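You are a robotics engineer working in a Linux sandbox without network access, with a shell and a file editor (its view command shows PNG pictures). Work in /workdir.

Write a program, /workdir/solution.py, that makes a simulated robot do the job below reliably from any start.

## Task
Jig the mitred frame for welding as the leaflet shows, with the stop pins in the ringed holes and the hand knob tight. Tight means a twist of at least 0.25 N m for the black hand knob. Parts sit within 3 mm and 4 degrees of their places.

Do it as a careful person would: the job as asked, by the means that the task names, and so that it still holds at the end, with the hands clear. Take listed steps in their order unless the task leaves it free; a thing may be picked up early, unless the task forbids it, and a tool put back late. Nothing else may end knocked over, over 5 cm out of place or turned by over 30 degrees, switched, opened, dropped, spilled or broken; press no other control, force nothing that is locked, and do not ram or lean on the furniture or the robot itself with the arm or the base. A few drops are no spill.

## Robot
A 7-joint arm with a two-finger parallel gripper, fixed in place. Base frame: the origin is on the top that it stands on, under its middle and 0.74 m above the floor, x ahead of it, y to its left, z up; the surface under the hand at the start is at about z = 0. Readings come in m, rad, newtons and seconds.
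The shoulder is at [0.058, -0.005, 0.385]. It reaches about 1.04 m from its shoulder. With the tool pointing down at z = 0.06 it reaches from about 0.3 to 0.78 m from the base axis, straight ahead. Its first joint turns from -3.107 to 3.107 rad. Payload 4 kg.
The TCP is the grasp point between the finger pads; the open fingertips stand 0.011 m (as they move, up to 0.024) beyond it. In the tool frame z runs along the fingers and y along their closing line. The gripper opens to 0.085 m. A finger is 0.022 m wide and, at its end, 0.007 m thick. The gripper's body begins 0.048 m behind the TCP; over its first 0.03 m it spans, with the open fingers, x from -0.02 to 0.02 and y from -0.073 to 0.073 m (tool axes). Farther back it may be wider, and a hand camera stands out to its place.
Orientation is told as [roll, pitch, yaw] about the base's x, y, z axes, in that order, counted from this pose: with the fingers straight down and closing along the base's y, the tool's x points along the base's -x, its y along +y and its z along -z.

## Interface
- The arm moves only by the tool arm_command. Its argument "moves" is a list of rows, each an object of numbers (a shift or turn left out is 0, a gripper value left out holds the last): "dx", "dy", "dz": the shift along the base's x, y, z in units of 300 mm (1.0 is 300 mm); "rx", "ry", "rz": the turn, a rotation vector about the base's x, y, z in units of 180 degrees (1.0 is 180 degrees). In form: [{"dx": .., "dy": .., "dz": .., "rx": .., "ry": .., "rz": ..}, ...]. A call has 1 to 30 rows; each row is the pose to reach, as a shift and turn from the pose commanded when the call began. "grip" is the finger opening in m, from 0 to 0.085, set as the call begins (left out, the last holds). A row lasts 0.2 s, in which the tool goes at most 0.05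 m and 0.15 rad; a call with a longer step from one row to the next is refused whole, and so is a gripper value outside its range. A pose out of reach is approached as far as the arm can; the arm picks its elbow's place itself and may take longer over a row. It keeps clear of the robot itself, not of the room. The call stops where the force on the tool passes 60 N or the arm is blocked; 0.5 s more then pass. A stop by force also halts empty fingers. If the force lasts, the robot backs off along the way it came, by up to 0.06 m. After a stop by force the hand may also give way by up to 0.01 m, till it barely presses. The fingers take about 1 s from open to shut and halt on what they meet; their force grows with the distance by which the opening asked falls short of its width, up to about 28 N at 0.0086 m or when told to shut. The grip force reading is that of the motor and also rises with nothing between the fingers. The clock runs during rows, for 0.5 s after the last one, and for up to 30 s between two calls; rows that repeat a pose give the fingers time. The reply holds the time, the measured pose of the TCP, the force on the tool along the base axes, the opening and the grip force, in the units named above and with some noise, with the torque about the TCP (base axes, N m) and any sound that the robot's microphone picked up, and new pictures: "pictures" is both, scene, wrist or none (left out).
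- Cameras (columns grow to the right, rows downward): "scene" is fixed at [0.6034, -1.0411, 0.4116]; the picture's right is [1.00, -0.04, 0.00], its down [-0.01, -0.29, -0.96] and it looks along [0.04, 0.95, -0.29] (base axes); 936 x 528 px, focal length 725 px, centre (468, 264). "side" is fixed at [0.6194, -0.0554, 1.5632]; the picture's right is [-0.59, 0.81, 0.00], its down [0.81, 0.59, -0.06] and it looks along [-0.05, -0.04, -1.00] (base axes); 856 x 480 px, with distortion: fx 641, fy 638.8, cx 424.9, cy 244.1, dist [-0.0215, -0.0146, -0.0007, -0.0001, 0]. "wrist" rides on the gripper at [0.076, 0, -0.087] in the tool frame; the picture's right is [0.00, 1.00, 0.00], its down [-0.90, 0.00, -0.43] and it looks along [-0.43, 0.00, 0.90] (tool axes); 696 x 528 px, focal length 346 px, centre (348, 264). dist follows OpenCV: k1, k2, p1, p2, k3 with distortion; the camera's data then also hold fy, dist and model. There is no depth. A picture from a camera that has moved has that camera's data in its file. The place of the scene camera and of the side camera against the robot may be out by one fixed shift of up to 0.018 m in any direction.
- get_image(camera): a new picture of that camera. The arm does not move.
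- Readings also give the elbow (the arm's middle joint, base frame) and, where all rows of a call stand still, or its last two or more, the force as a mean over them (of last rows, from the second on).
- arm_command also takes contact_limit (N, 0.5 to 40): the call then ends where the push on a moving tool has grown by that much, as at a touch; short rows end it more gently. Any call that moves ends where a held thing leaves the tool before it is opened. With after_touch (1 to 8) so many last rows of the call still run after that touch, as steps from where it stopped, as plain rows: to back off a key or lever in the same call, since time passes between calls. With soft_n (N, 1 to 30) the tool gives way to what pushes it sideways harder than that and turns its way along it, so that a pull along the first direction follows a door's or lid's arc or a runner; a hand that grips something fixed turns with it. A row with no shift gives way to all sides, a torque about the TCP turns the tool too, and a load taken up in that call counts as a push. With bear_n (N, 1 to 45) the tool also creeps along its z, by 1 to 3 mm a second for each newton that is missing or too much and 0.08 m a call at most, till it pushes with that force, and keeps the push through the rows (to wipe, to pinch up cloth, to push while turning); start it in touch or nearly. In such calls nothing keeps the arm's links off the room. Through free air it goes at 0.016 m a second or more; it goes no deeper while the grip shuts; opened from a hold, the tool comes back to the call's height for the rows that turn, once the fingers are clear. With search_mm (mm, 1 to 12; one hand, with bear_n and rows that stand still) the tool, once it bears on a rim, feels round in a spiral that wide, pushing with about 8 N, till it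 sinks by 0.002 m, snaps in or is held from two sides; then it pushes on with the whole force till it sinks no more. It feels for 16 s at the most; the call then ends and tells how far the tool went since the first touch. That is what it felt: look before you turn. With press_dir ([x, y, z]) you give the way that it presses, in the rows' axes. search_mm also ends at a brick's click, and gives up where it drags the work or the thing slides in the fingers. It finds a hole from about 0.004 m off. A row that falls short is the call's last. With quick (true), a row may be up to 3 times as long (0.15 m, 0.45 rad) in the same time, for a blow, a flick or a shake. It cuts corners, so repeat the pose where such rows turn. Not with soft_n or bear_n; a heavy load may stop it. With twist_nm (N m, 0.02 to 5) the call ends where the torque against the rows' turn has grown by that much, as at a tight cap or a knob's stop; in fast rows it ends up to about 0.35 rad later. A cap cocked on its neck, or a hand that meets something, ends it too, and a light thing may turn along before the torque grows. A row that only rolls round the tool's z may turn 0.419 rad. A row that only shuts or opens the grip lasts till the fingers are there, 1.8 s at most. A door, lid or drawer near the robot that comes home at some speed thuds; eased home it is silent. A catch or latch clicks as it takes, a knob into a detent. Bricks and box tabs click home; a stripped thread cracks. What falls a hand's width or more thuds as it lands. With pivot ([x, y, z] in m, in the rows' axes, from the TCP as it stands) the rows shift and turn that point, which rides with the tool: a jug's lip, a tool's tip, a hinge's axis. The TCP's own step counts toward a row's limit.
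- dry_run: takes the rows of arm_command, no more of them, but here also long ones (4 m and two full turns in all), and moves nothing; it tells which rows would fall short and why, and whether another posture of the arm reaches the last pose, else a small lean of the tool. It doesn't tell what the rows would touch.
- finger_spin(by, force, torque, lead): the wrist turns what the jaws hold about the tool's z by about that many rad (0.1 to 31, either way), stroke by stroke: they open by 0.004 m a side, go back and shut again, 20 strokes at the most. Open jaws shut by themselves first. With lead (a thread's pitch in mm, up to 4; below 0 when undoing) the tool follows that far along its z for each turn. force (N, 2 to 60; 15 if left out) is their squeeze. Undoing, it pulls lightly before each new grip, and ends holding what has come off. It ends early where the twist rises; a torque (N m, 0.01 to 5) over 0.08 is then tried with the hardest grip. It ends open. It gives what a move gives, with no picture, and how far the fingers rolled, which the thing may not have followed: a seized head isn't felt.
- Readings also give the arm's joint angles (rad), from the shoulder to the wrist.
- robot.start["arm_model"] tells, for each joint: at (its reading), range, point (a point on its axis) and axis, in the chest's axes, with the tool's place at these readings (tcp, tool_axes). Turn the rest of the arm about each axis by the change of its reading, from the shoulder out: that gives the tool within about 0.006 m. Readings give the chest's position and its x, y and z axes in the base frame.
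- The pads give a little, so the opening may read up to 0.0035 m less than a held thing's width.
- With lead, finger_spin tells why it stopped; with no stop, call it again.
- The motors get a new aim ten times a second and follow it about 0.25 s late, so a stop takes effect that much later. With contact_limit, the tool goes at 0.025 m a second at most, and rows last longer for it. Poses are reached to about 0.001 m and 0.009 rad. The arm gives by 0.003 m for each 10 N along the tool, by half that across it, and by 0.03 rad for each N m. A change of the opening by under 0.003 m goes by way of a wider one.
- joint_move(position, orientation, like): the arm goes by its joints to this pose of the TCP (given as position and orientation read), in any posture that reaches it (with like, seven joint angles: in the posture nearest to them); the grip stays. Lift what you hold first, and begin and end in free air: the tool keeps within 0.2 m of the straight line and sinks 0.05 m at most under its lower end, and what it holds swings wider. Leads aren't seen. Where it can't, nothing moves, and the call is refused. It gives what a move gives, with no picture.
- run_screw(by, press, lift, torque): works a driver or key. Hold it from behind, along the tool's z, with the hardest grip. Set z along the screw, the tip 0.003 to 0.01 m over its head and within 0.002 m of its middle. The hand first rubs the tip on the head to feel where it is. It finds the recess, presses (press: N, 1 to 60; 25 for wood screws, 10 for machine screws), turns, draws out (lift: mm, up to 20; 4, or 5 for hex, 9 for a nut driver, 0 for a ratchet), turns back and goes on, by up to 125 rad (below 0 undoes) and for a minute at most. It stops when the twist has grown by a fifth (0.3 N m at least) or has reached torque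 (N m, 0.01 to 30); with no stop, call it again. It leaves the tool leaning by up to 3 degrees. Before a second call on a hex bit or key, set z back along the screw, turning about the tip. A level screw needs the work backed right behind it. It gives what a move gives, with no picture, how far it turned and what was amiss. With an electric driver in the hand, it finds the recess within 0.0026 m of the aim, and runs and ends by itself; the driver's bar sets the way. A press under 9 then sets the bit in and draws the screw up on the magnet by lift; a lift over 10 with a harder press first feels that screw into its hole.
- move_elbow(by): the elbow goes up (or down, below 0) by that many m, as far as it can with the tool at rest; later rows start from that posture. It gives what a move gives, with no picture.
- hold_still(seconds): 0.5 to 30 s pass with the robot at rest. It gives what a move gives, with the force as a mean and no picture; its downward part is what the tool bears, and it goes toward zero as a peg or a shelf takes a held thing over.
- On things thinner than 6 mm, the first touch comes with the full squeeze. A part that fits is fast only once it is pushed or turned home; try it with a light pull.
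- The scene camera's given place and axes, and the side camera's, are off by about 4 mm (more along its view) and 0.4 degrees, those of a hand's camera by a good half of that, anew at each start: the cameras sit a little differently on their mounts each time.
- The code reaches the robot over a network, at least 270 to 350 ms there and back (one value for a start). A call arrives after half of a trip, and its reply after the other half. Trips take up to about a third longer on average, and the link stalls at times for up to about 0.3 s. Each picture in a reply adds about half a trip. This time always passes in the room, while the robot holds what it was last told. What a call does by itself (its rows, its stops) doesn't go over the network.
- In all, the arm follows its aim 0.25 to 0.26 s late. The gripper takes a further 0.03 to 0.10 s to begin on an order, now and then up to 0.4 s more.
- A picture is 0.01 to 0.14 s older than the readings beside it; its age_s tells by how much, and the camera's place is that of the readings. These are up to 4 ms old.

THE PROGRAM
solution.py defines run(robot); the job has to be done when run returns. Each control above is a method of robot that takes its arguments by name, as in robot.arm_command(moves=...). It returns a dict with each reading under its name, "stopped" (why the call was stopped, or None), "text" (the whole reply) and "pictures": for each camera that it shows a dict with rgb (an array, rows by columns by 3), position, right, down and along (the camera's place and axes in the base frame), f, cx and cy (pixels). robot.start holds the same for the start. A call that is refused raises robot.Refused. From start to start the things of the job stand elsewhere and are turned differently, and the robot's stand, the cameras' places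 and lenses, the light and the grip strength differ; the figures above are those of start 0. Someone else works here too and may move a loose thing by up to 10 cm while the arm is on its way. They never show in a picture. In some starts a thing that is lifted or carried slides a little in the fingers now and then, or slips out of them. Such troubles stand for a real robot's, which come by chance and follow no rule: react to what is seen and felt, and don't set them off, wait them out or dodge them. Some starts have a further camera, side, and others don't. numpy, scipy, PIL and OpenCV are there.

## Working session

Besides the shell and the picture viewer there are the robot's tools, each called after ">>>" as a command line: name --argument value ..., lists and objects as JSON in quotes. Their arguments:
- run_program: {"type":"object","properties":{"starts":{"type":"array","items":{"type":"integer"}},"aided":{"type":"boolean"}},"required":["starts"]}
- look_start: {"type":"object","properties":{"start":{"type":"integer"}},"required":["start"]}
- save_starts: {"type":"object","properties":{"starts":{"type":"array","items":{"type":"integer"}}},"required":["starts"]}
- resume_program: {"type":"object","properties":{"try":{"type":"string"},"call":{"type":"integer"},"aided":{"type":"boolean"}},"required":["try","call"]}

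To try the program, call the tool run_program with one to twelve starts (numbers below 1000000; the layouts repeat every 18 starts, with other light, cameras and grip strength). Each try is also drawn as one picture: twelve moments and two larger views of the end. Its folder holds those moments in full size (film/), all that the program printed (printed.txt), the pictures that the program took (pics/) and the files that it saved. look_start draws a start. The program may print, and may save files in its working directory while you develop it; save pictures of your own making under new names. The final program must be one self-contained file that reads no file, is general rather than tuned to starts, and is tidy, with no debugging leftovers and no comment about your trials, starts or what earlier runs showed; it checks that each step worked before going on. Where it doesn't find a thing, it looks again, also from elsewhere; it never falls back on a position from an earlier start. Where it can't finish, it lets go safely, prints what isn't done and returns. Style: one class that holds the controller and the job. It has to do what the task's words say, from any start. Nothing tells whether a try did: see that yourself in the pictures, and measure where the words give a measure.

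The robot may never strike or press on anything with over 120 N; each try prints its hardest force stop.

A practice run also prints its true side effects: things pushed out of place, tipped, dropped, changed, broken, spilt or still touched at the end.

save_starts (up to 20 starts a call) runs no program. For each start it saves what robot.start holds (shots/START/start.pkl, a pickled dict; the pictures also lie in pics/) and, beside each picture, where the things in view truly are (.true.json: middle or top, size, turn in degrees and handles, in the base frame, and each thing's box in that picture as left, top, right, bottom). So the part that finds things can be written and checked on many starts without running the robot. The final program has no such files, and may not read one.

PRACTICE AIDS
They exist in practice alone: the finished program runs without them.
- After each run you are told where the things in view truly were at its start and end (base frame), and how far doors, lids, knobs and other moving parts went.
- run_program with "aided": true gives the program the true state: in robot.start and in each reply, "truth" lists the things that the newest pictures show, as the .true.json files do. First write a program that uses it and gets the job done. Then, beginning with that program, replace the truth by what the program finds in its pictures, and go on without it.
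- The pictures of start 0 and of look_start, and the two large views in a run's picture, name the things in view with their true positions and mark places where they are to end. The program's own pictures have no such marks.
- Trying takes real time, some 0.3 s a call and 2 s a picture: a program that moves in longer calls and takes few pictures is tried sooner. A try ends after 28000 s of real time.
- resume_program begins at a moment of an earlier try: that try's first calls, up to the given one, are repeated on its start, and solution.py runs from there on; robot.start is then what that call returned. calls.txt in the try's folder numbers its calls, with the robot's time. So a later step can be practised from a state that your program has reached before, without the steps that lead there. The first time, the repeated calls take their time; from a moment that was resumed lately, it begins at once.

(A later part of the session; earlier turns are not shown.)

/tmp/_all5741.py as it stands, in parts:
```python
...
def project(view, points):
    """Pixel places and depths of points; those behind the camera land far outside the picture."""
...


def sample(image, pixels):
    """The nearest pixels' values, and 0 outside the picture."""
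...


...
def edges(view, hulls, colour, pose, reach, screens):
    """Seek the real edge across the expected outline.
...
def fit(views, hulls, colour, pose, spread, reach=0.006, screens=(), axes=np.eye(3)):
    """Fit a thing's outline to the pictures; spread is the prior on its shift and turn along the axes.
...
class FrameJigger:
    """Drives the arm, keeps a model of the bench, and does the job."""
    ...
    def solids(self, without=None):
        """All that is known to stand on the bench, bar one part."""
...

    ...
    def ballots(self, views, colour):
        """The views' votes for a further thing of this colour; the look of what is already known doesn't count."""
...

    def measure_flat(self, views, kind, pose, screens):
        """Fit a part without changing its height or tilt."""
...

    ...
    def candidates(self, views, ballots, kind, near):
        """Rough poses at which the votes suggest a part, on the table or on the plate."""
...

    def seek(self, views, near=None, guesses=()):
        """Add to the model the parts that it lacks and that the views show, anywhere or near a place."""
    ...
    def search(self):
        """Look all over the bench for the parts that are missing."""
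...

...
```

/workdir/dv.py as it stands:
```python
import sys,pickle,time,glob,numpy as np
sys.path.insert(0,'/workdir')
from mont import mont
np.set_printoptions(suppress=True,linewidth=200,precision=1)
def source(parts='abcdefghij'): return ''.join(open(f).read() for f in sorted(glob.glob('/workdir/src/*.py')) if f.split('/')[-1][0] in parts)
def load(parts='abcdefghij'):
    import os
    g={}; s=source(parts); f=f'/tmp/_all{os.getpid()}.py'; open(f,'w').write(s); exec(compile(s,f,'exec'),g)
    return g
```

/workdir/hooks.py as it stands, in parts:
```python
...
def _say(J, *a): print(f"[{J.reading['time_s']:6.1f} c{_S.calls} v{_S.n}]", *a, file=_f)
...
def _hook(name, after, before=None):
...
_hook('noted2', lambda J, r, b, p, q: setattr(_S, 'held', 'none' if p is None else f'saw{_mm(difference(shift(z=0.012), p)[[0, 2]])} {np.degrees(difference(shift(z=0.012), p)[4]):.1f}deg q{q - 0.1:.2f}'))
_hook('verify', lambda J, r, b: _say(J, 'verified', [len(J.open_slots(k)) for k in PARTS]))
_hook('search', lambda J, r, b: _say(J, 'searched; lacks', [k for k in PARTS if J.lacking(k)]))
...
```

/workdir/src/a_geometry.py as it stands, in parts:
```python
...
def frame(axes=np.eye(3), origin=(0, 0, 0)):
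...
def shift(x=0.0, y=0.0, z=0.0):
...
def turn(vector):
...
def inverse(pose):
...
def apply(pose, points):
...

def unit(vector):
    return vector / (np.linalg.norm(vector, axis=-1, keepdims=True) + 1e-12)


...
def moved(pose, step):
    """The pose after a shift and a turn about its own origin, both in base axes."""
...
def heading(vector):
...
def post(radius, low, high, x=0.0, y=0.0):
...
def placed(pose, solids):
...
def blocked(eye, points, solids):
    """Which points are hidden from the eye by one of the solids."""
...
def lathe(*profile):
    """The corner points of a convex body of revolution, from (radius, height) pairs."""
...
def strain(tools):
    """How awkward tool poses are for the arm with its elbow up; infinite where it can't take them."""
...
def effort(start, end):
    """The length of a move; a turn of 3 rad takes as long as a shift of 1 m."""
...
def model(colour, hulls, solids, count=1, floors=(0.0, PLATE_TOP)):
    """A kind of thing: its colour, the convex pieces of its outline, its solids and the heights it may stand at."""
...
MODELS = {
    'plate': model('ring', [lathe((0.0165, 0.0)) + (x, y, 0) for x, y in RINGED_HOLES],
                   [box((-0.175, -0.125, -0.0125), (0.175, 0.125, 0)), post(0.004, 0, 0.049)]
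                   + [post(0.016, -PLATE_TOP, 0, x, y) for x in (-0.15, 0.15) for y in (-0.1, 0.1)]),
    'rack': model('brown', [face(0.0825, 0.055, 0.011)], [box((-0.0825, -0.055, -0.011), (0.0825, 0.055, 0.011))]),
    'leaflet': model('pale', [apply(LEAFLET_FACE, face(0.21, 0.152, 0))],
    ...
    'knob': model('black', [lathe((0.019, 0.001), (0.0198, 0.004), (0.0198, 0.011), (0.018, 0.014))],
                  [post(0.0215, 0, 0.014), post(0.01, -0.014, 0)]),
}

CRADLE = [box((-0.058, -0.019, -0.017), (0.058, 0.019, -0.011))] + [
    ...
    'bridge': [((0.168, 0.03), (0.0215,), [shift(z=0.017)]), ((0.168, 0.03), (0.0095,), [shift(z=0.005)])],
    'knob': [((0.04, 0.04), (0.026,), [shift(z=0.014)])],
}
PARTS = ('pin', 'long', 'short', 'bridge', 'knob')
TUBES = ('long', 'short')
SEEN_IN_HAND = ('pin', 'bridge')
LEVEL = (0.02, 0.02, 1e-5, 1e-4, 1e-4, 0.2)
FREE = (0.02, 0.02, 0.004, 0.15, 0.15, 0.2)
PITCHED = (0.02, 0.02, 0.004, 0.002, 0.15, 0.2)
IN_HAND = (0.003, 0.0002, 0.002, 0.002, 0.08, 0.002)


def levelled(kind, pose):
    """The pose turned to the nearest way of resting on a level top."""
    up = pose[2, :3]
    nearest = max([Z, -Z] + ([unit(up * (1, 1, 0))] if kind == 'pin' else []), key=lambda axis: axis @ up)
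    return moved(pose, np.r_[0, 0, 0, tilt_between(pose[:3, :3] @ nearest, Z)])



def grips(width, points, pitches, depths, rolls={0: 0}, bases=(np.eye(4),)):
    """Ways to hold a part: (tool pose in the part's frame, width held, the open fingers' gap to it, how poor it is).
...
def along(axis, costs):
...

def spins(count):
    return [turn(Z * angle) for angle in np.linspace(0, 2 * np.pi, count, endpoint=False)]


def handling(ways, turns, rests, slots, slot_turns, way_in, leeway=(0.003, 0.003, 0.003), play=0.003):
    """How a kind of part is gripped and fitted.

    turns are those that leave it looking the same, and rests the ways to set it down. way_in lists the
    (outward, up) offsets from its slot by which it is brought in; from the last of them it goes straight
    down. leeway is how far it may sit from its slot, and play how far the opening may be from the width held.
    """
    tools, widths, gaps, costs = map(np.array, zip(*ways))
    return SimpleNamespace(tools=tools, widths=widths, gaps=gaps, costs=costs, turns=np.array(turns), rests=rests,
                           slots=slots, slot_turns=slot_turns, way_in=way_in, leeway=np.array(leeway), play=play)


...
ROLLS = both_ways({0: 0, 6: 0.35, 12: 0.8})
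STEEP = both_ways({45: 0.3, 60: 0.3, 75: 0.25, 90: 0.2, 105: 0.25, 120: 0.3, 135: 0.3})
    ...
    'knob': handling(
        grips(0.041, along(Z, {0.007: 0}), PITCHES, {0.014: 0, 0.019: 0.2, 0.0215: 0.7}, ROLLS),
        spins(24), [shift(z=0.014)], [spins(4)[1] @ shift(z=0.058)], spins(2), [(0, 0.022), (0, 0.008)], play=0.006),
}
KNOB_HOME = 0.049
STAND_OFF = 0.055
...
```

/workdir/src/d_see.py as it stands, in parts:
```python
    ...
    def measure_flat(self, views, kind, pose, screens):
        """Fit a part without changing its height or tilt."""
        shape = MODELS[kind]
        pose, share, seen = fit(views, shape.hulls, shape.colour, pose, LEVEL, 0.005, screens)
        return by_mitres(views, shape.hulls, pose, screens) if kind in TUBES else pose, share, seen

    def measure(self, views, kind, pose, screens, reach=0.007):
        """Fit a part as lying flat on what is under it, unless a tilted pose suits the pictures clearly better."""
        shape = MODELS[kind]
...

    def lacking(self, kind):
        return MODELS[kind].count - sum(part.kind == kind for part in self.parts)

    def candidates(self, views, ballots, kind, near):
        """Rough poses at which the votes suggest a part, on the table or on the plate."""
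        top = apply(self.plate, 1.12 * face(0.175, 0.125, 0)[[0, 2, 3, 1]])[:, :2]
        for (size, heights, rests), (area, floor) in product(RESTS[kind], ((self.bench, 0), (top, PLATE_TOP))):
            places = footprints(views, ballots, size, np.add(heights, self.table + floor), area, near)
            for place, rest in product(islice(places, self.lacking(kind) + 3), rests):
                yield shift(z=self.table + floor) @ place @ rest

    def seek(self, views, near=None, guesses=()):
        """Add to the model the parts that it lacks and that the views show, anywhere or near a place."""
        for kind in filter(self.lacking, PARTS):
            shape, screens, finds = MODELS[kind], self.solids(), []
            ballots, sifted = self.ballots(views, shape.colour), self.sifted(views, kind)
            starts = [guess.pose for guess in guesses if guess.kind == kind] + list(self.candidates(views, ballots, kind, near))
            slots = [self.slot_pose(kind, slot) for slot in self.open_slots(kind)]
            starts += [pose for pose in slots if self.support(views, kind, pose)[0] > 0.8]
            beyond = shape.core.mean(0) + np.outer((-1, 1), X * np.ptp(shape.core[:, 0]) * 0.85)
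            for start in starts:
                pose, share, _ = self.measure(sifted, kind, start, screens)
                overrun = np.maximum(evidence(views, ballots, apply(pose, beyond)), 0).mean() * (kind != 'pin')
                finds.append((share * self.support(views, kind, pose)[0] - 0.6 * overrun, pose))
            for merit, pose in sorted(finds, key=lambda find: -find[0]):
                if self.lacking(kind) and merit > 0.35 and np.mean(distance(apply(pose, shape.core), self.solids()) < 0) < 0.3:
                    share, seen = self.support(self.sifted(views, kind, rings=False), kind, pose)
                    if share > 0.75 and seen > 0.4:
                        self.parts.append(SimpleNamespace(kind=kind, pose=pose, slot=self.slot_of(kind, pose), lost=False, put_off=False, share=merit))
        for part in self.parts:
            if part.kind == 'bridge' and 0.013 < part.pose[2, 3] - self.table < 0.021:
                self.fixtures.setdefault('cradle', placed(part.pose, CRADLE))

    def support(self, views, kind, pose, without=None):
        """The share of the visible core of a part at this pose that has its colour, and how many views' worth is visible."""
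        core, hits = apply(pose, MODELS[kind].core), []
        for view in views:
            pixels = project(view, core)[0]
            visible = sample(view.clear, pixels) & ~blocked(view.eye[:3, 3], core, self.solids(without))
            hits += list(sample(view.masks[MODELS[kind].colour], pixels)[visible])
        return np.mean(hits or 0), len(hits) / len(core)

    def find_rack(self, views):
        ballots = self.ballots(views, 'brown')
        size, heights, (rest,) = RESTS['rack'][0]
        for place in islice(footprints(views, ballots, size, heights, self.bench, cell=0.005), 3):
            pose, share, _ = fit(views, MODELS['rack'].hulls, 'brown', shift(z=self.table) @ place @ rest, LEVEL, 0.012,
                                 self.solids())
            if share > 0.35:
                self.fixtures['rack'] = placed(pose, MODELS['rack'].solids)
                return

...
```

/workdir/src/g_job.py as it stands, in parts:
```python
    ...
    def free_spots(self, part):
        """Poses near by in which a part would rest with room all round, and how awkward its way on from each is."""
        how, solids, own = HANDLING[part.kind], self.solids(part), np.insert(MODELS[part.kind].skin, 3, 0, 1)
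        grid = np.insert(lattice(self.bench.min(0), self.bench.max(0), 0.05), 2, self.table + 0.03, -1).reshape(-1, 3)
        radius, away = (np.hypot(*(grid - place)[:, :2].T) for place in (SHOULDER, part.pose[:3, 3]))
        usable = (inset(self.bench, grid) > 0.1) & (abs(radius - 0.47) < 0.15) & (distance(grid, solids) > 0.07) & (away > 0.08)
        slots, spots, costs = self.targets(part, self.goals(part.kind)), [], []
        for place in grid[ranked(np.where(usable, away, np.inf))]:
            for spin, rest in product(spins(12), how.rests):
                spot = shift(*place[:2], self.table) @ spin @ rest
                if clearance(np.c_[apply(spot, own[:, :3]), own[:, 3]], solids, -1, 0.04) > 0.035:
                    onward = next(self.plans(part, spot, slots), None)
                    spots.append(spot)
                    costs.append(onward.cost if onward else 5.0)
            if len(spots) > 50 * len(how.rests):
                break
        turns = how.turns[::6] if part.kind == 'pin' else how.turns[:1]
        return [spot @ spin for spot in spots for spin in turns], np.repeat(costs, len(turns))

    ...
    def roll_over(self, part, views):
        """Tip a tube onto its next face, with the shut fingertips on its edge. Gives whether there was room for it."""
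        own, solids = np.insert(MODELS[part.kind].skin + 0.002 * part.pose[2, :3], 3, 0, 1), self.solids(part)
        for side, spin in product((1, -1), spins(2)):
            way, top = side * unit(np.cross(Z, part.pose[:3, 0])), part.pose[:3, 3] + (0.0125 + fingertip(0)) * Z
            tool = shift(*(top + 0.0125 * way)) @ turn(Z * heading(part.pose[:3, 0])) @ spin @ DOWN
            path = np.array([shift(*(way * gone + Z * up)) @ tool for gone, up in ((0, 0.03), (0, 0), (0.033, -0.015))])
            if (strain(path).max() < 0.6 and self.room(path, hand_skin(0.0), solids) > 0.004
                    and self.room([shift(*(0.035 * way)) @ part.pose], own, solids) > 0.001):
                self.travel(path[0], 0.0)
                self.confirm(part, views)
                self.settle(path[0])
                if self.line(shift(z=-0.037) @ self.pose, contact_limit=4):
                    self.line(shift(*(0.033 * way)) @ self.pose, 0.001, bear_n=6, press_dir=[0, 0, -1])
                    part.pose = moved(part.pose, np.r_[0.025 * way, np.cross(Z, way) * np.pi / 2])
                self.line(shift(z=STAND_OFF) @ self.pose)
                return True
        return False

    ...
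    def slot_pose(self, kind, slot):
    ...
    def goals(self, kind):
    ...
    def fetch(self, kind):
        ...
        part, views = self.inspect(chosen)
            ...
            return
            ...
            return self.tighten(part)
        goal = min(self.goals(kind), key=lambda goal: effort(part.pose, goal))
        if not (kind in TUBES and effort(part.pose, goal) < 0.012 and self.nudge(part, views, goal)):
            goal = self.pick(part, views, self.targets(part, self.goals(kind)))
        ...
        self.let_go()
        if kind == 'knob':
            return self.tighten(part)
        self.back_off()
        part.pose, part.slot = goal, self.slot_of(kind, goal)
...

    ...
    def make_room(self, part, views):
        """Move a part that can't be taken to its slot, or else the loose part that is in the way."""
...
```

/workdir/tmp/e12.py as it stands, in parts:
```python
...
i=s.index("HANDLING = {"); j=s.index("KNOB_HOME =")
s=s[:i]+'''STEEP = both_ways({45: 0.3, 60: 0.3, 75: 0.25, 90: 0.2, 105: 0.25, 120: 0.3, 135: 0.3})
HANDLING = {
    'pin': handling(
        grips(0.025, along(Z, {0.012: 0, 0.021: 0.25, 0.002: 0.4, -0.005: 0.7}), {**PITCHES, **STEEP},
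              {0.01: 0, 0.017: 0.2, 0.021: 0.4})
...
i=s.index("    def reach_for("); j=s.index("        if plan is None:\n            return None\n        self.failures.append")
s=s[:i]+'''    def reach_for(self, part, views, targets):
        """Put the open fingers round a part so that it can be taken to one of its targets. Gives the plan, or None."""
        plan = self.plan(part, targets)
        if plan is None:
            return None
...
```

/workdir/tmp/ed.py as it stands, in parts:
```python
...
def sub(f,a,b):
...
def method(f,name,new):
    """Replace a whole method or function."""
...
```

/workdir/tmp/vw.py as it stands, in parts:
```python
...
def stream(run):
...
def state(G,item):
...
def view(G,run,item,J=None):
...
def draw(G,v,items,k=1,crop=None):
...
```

```bash
cd /workdir/tmp && cat > v10.py <<'EOF'
from vw import *
G=dv.load(); globals().update(G)
ims=[]
for r,ns in (('017_start38',(32,33,35,36,37)),('017_start42',(32,33,35,36,37))):
    S={i[0]:i for i in stream(r)}
    for n in ns:
        it=S[n]; J=state(G,it); v=view(G,r,it,J); t=[t for t in it[5] if 'knob' in t['name']][0]
        ims.append(draw(G,v,[],3,(np.array(t['centre']),46,46))[:276,:276])
print(t)
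ims=[cv2.copyMakeBorder(i,0,276-i.shape[0],0,276-i.shape[1],0) for i in ims]
cv2.imwrite('o.png',np.vstack([np.hstack(ims[:5]),np.hstack(ims[5:])]))
EOF
python3 v10.py
```

```text
{'name': 'black hand knob', 'centre': [0.366, -0.354, 0.014], 'size': [0.041, 0.043, 0.028], 'yaw': 38.0, 'tilt': 180, 'foot_top_z': [0.0, 0.028]}
```

View /workdir/tmp/o.png

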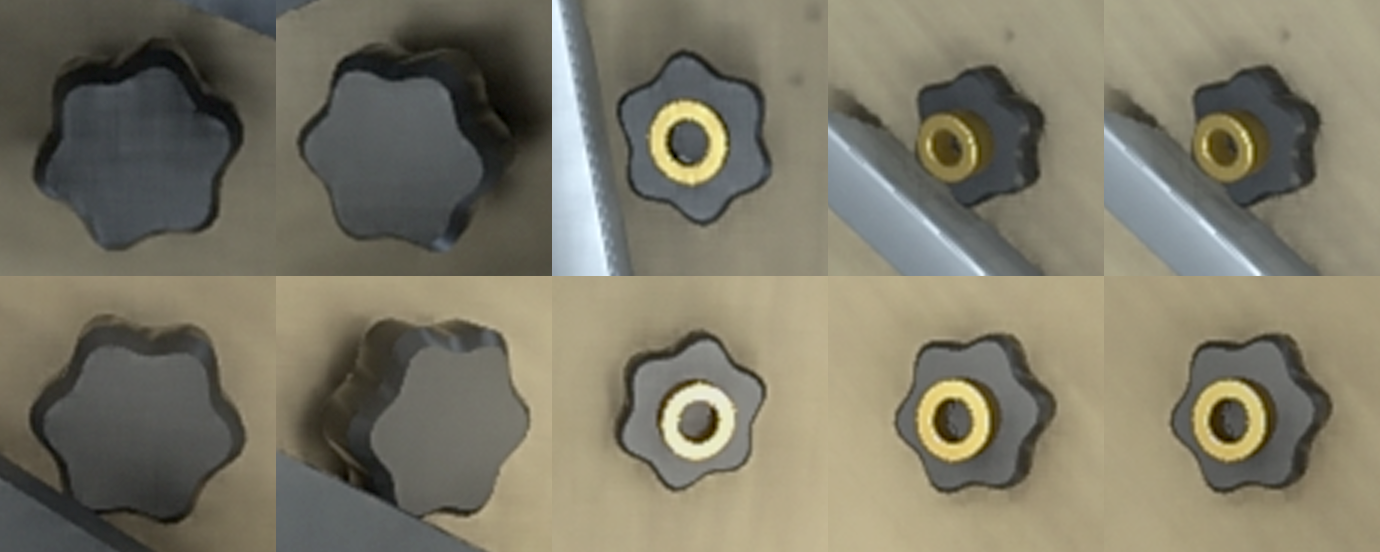

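```bash
cd /workdir/tmp && cat > t8.py <<'EOF'
from vw import *
G=dv.load(); globals().update(G)
cv2.setNumThreads(1)
def mitre(views,kind,pose,screens):
    hulls=MODELS[kind].hulls; out=[]
    for v in views:
        p,d,m,g,_=edges(v,hulls,'steel',pose,0.003,screens); x,y,_=apply(inverse(pose),p).T
        for end in (1,-1):
            e=(x*end>0)&(np.abs(y)<0.0095)
            if e.sum()>=4:
                mm=m[e]; med=np.nanmedian(mm) if np.isfinite(mm).any() else 0
                out.append(np.mean(np.abs(np.nan_to_num(mm,nan=1)-med)<0.0008))
    return out
for r in sys.argv[1:]:
    S=stream(r); txt=open(f'/workdir/runs/{r}/dev.txt').read()
    import re
    for n,kind in re.findall(r' v(\d+)\] inspect (long|short) .* moved',txt):
        n=int(n)
        if n>=len(S): continue
        nxt=S[n]; J=state(G,nxt); V=[view(G,r,S[i-1],J) for i in (n-1,n)]
        c=V[1].eye[:3,3]+0.25*V[1].eye[:3,2]
        line=re.search(rf' v{n}\] inspect \w+ \(([^)]*)\) moved\(([^)]*)\).*tilt \d+/(\d+)',txt); at=(np.array(eval(line[1]))+eval(line[2]))/1000
        part=min([p for p in J.parts if p.kind==kind],key=lambda p:np.linalg.norm(p.pose[:3,3]-at))
        if np.linalg.norm(part.pose[:3,3]-at)>0.001: continue
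        pose,q,_=J.measure_flat(V,kind,part.pose,J.solids(part)); m=mitre(V,kind,pose,J.solids(part))
        print(r,n,kind,'tilt',line[3],f'z{pose[2,3]*1000:.0f} q{q:.2f} mean {np.mean(m):.2f}',np.round(m,1))
EOF
(python3 t8.py 017_start38 017_start42 015_start36 > ka.txt & python3 t8.py 015_start42 016_start36 016_start38 013_start21 013_start22 > kb.txt; wait); cat ka.txt kb.txt | sort -k9 | awk '{$1=$1};1' | cut -c1-100 | awk '$5==90 || $9<0.75'; cat ka.txt kb.txt | wc -l
```

```text
015_start36 21 long tilt 0 z12 q0.80 mean 0.05 [0.1 0. 0.1 0. ]
015_start36 38 long tilt 90 z14 q0.67 mean 0.05 [0.2 0. 0. 0. ]
015_start36 35 long tilt 90 z12 q0.58 mean 0.06 [0.1 0. 0.1]
017_start38 31 short tilt 90 z13 q0.66 mean 0.11 [0.1 0.1 0.1 0.1]
017_start42 28 long tilt 90 z13 q0.48 mean 0.12 [0.1 0.2 0. 0.1]
017_start42 22 long tilt 90 z13 q0.47 mean 0.12 [0.1 0.2 0. 0.2]
015_start36 32 long tilt 90 z12 q0.57 mean 0.12 [0.2 0.1 0.1 0.1]
015_start36 41 long tilt 90 z10 q0.67 mean 0.13 [0. 0.1 0.2 0.2]
017_start38 25 short tilt 90 z13 q0.54 mean 0.14 [0.1 0.2 0.2 0. ]
015_start36 44 long tilt 90 z12 q0.64 mean 0.15 [0.2 0.1 0.1 0.2]
015_start36 19 long tilt 0 z11 q0.85 mean 0.35 [0.3 0.4]
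015_start42 43 short tilt 0 z55 q0.76 mean 0.59 [0.9 0.5 0.9 0. ]
015_start42 34 short tilt 0 z55 q0.82 mean 0.62 [1. 0.1 1. 0.4]
67
```

```bash
cd /workdir/tmp && cat > e16.py <<'EOF'
from ed import *
method(B,'by_mitres','''
def mitre_misses(views, kind, pose, screens):
    """For each of a tube's mitred ends, how far along the tube its edge was found from where it should be (nan: not found)."""
    found = [edges(view, MODELS[kind].hulls, 'steel', pose, 0.003, screens) for view in views]
    points, directions, misses = (np.concatenate([one[i] for one in found]) for i in range(3))
    x, y, _ = apply(inverse(pose), points).T
    ends = [(x * end > 0) & (np.abs(y) < 0.008) for end in (1, -1)]
    return [misses[end] / (directions[end] @ pose[:3, 0]) for end in ends]


def by_mitres(views, kind, pose, screens):
    """A tube's pose moved onto its two mitred ends, which show more sharply than its rounded sides."""
    ends = [misses[np.isfinite(misses)] for misses in mitre_misses(views, kind, pose, screens)]
    if min(map(len, ends)) < 4:
        return pose
    front, back = map(np.median, ends)
    return pose @ shift((front + back) / 2, (back - front) / 2)

''')
sub(D,"by_mitres(views, shape.hulls, pose, screens)","by_mitres(views, kind, pose, screens)")
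sub(D,'''    def lacking(self, kind):''','''    def on_its_side(self, tube, views):
        """Whether a tube shows no mitres from above."""
        misses = np.concatenate(mitre_misses(views, tube.kind, tube.pose, self.solids(tube)))
        self.noted3(misses)
        return len(misses) > 10 and np.mean(np.abs(misses) < 0.0015) < 0.3

    def noted3(self, *a):
        pass

    def lacking(self, kind):''')
sub(A,'''                  [post(0.0215, 0, 0.014), post(0.01, -0.014, 0)]),
''','''                  [post(0.0215, 0, 0.014), post(0.01, -0.014, 0)]),
    'hub': model('brass', [lathe((0.009, -0.014), (0.01, -0.013), (0.01, 0.0))], [post(0.01, -0.014, 0)]),
''')
sub(A,'''    'knob': [((0.04, 0.04), (0.026,), [shift(z=0.014)])],
''','''    'knob': [((0.04, 0.04), (0.026,), [shift(z=0.014)])],
    'hub': [((0.018, 0.018), (0.017, 0.027), [shift(z=0.014) @ turn(X * np.pi)])] + [
        ((0.015, 0.015), (height,), [spin @ shift(z=height) @ turn(Y * tilt) @ shift(z=0.007) for spin in spins(8)])
        for height, tilt in ((0.02, np.pi / 2), (0.0123, np.radians(55)))],
''')
s=open(A).read(); a=s.index("def spins(count)"); b=s.index("def handling("); sp=s[a:b]; s=s[:a]+s[b:]; s=s.replace("def unit(vector)",sp+"def unit(vector)"); open(A,'w').write(s)
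sub(A,'''{0.014: 0, 0.019: 0.2, 0.0215: 0.7}, ROLLS),
        spins(24), [shift(z=0.014)],''','''{0.014: 0, 0.019: 0.2, 0.0215: 0.7}, ROLLS)
        + grips(0.041, along(Z, {0.007: 0.3, 0.003: 0.4}), STEEP, {0.014: 0, 0.018: 0.2, 0.0215: 0.4}),
        spins(24), [shift(z=0.014), shift(z=0.0205) @ turn(Y * np.pi / 2)],
       ''')
sub(A,'''def levelled(kind, pose):''','''def tumbled(kind, pose):
    """Whether this is the knob on its side or its head. It is then told by its brass hub."""
    return kind == 'knob' and pose[2, 2] < 0.8


def levelled(kind, pose):''')
sub(G,"turns = how.turns[::6] if part.kind == 'pin' else how.turns[:1]","turns = how.turns[::6] if len(how.rests) > 1 else how.turns[:1]")
sub(D,'''        shape = MODELS[kind]
        free = fit(''','''        shape = MODELS[kind]
        if tumbled(kind, pose):
            pose, outer, _ = fit(views, shape.hulls, 'black', pose, LEVEL, reach, screens)
            pose, inner, seen = fit(views, MODELS['hub'].hulls, 'brass', pose, PLACED, 0.004, screens)
            return pose, (outer + inner) / 2, seen
        free = fit(''')
sub(A,"\nPITCHED =","\nPLACED = (0.02, 0.02, 1e-5, 1e-4, 1e-4, 0.01)\nPITCHED =")
method(D,'support','''
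    def support(self, views, kind, pose, without=None):
        """The share of the visible core of a part at this pose that has its colour, and how many views' worth is visible."""
        pieces = [(MODELS[kind].colour, MODELS[kind].core, [])]
        if tumbled(kind, pose):
            head, hub = ([solid] for solid in placed(pose @ frame(np.diag((0.85, 0.85, 1))), MODELS[kind].solids))
            head, hub = placed(pose, [post(0.018, 0, 0.014)]), placed(pose, MODELS['hub'].solids)
            pieces = [('black', MODELS[kind].core, hub), ('brass', lathe((0.0075, -0.012), (0.0075, -0.007)), head)]
        results = []
        for colour, core, own in pieces:
            core, hits = apply(pose, core), []
            for view in views:
                pixels = project(view, core)[0]
                visible = sample(view.clear, pixels) & ~blocked(view.eye[:3, 3], core, self.solids(without) + own)
                hits += list(sample(view.masks[colour], pixels)[visible])
            results.append((np.mean(hits or 0), len(hits) / len(core)))
        return np.min(results, 0)
''')
sub(D,"            head, hub = ([solid] for solid in placed(pose @ frame(np.diag((0.85, 0.85, 1))), MODELS[kind].solids))\n","")
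sub(D,'''            slots = [self.slot_pose(kind, slot)''','''            if kind == 'knob':
                starts += self.candidates(views, self.ballots(views, 'brass'), 'hub', near)
            slots = [self.slot_pose(kind, slot)''')
sub(D,"for place, rest in product(islice(places, self.lacking(kind) + 3), rests):","for place, rest in product(islice(places, 2 if kind == 'hub' else self.lacking(kind) + 3), rests):")
sub(D,".mean() * (kind != 'pin')",".mean() * (kind != 'pin' and not tumbled(kind, pose))")
sub(G,'''        goal = min(self.goals(kind), key=lambda goal: effort(part.pose, goal))
''','''        if kind in TUBES and self.on_its_side(part, views):
            return self.roll_over(part, views) or self.make_room(part, views)
        goal = min(self.goals(kind), key=lambda goal: effort(part.pose, goal))
''')
sub(G,"            if (strain(path).max() < 0.6 and","            if (abs(part.pose[2, 0]) < 0.03 and strain(path).max() < 0.6 and")
sub(G,"part.pose = moved(part.pose, np.r_[0.025 * way, np.cross(Z, way) * np.pi / 2])","part.pose = shift(*(0.014 * way)) @ part.pose")
sub(H,"_hook('verify',","_hook('noted3', lambda J, r, b, m: np.mean(np.abs(m) < 0.0015) < 0.6 and _say(J, ' mitres', len(m), np.mean(np.abs(m) < 0.0015).round(2)))\n_hook('roll_over', lambda J, r, b, p, v: _say(J, ' rolled', r))\n_hook('verify',")
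EOF
python3 e16.py; cat > t9.py <<'EOF'
from vw import *
G=dv.load(); globals().update(G)
cv2.setNumThreads(1)
ims=[]
for a in sys.argv[1:]:
    r,ns=a.split(':'); S=stream(r); ns=list(map(int,ns.split(',')))
    J=state(G,S[ns[-1]-1]); V=[view(G,r,S[i-1],J) for i in ns]; J.parts=[p for p in J.parts if p.kind!='knob']; J.held=None
    t=[t for t in S[ns[-1]-1][5] if 'knob' in t['name']][0]; L=[]
    m0=FrameJigger.measure
    def m(J,views,kind,pose,*a):
        o=m0(J,views,kind,pose,*a)
        if kind=='knob': L.append((o[1],J.support(V,kind,o[0]),o[0]))
        return o
    FrameJigger.measure=m; t0=time.time() if 0 else 0
    import time; t0=time.time(); J.seek(V,np.array(t['centre'][:2])+0.03); FrameJigger.measure=m0
    k=[p for p in J.parts if p.kind=='knob']
    f=lambda p:f"tilt{np.degrees(np.arccos(p[2,2].clip(-1,1))):.0f} dir{np.degrees(heading(p[:3,2])):.0f} err{((p[:3,3]-t['centre'])*1000).round(1)}"
    print(a,'true tilt',t['tilt'],t['yaw'],t['centre'][2],'->',k and f(k[0].pose)+f' q{k[0].share:.2f}',len(L),f'{time.time()-t0:.0f}s'); seen=set()
    for q,s,p in sorted(L,key=lambda l:-l[0]*l[1][0]):
        if round(p[2,2],1) not in seen: seen.add(round(p[2,2],1)); print(f'      q{q:.2f} s{s[0]:.2f} seen{s[1]:.1f}',f(p))
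    ims+=[draw(G,v,[(MODELS['knob'].hulls+MODELS['hub'].hulls,p.pose,(0,0,255)) for p in k],3,(np.array(t['centre']),38,38))[:228,:228] for v in V[:2]]
ims=[cv2.copyMakeBorder(i,0,228-i.shape[0],0,228-i.shape[1],0) for i in ims]
while len(ims)%6: ims.append(0*ims[0])
cv2.imwrite('o.png',np.vstack([np.hstack(ims[i:i+6]) for i in range(0,len(ims),6)]))
EOF
python3 t9.py 017_start38:32,33 017_start38:35,36 017_start42:32,33 017_start42:35,36; grep -h "inspect knob" ../runs/013*/dev.txt | cut -c1-150
```

```text
017_start38:32,33 true tilt 0 21.0 0.014 -> tilt0 dir155 err[-1.   0.4  0.3] q0.56 1 0s
      q0.57 s0.99 seen2.0 tilt0 dir155 err[-1.   0.4  0.3]
017_start38:35,36 true tilt 180 -128.0 0.014 -> tilt90 dir-136 err[-4.9 -4.3  6.3] q0.38 17 2s
      q0.50 s0.77 seen1.3 tilt90 dir-136 err[-4.9 -4.3  6.3]
      q0.35 s0.56 seen1.2 tilt55 dir91 err[0.4 6.3 2.6]
      q0.07 s1.00 seen0.5 tilt0 dir-71 err[  5.6 330.1  42.3]
017_start42:32,33 true tilt 0 72.0 0.014 -> tilt0 dir-23 err[-1.  -1.   0.1] q0.51 1 0s
      q0.52 s0.98 seen2.0 tilt0 dir-23 err[-1.  -1.   0.1]
017_start42:35,36 true tilt 180 38.0 0.014 -> [] 0 0s
[1033.9 c586 v97] inspect knob (185.1,470.0,14.7) moved(0.2,1.1,0.0) q0.56 err(-0.7,0.1,0.7) tilt 0/0 known 12
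[ 936.4 c531 v91] inspect knob (122.3,363.9,14.3) moved(0.1,0.8,-0.0) q0.57 err(0.4,-0.3,0.3) tilt 0/0 known 12
```

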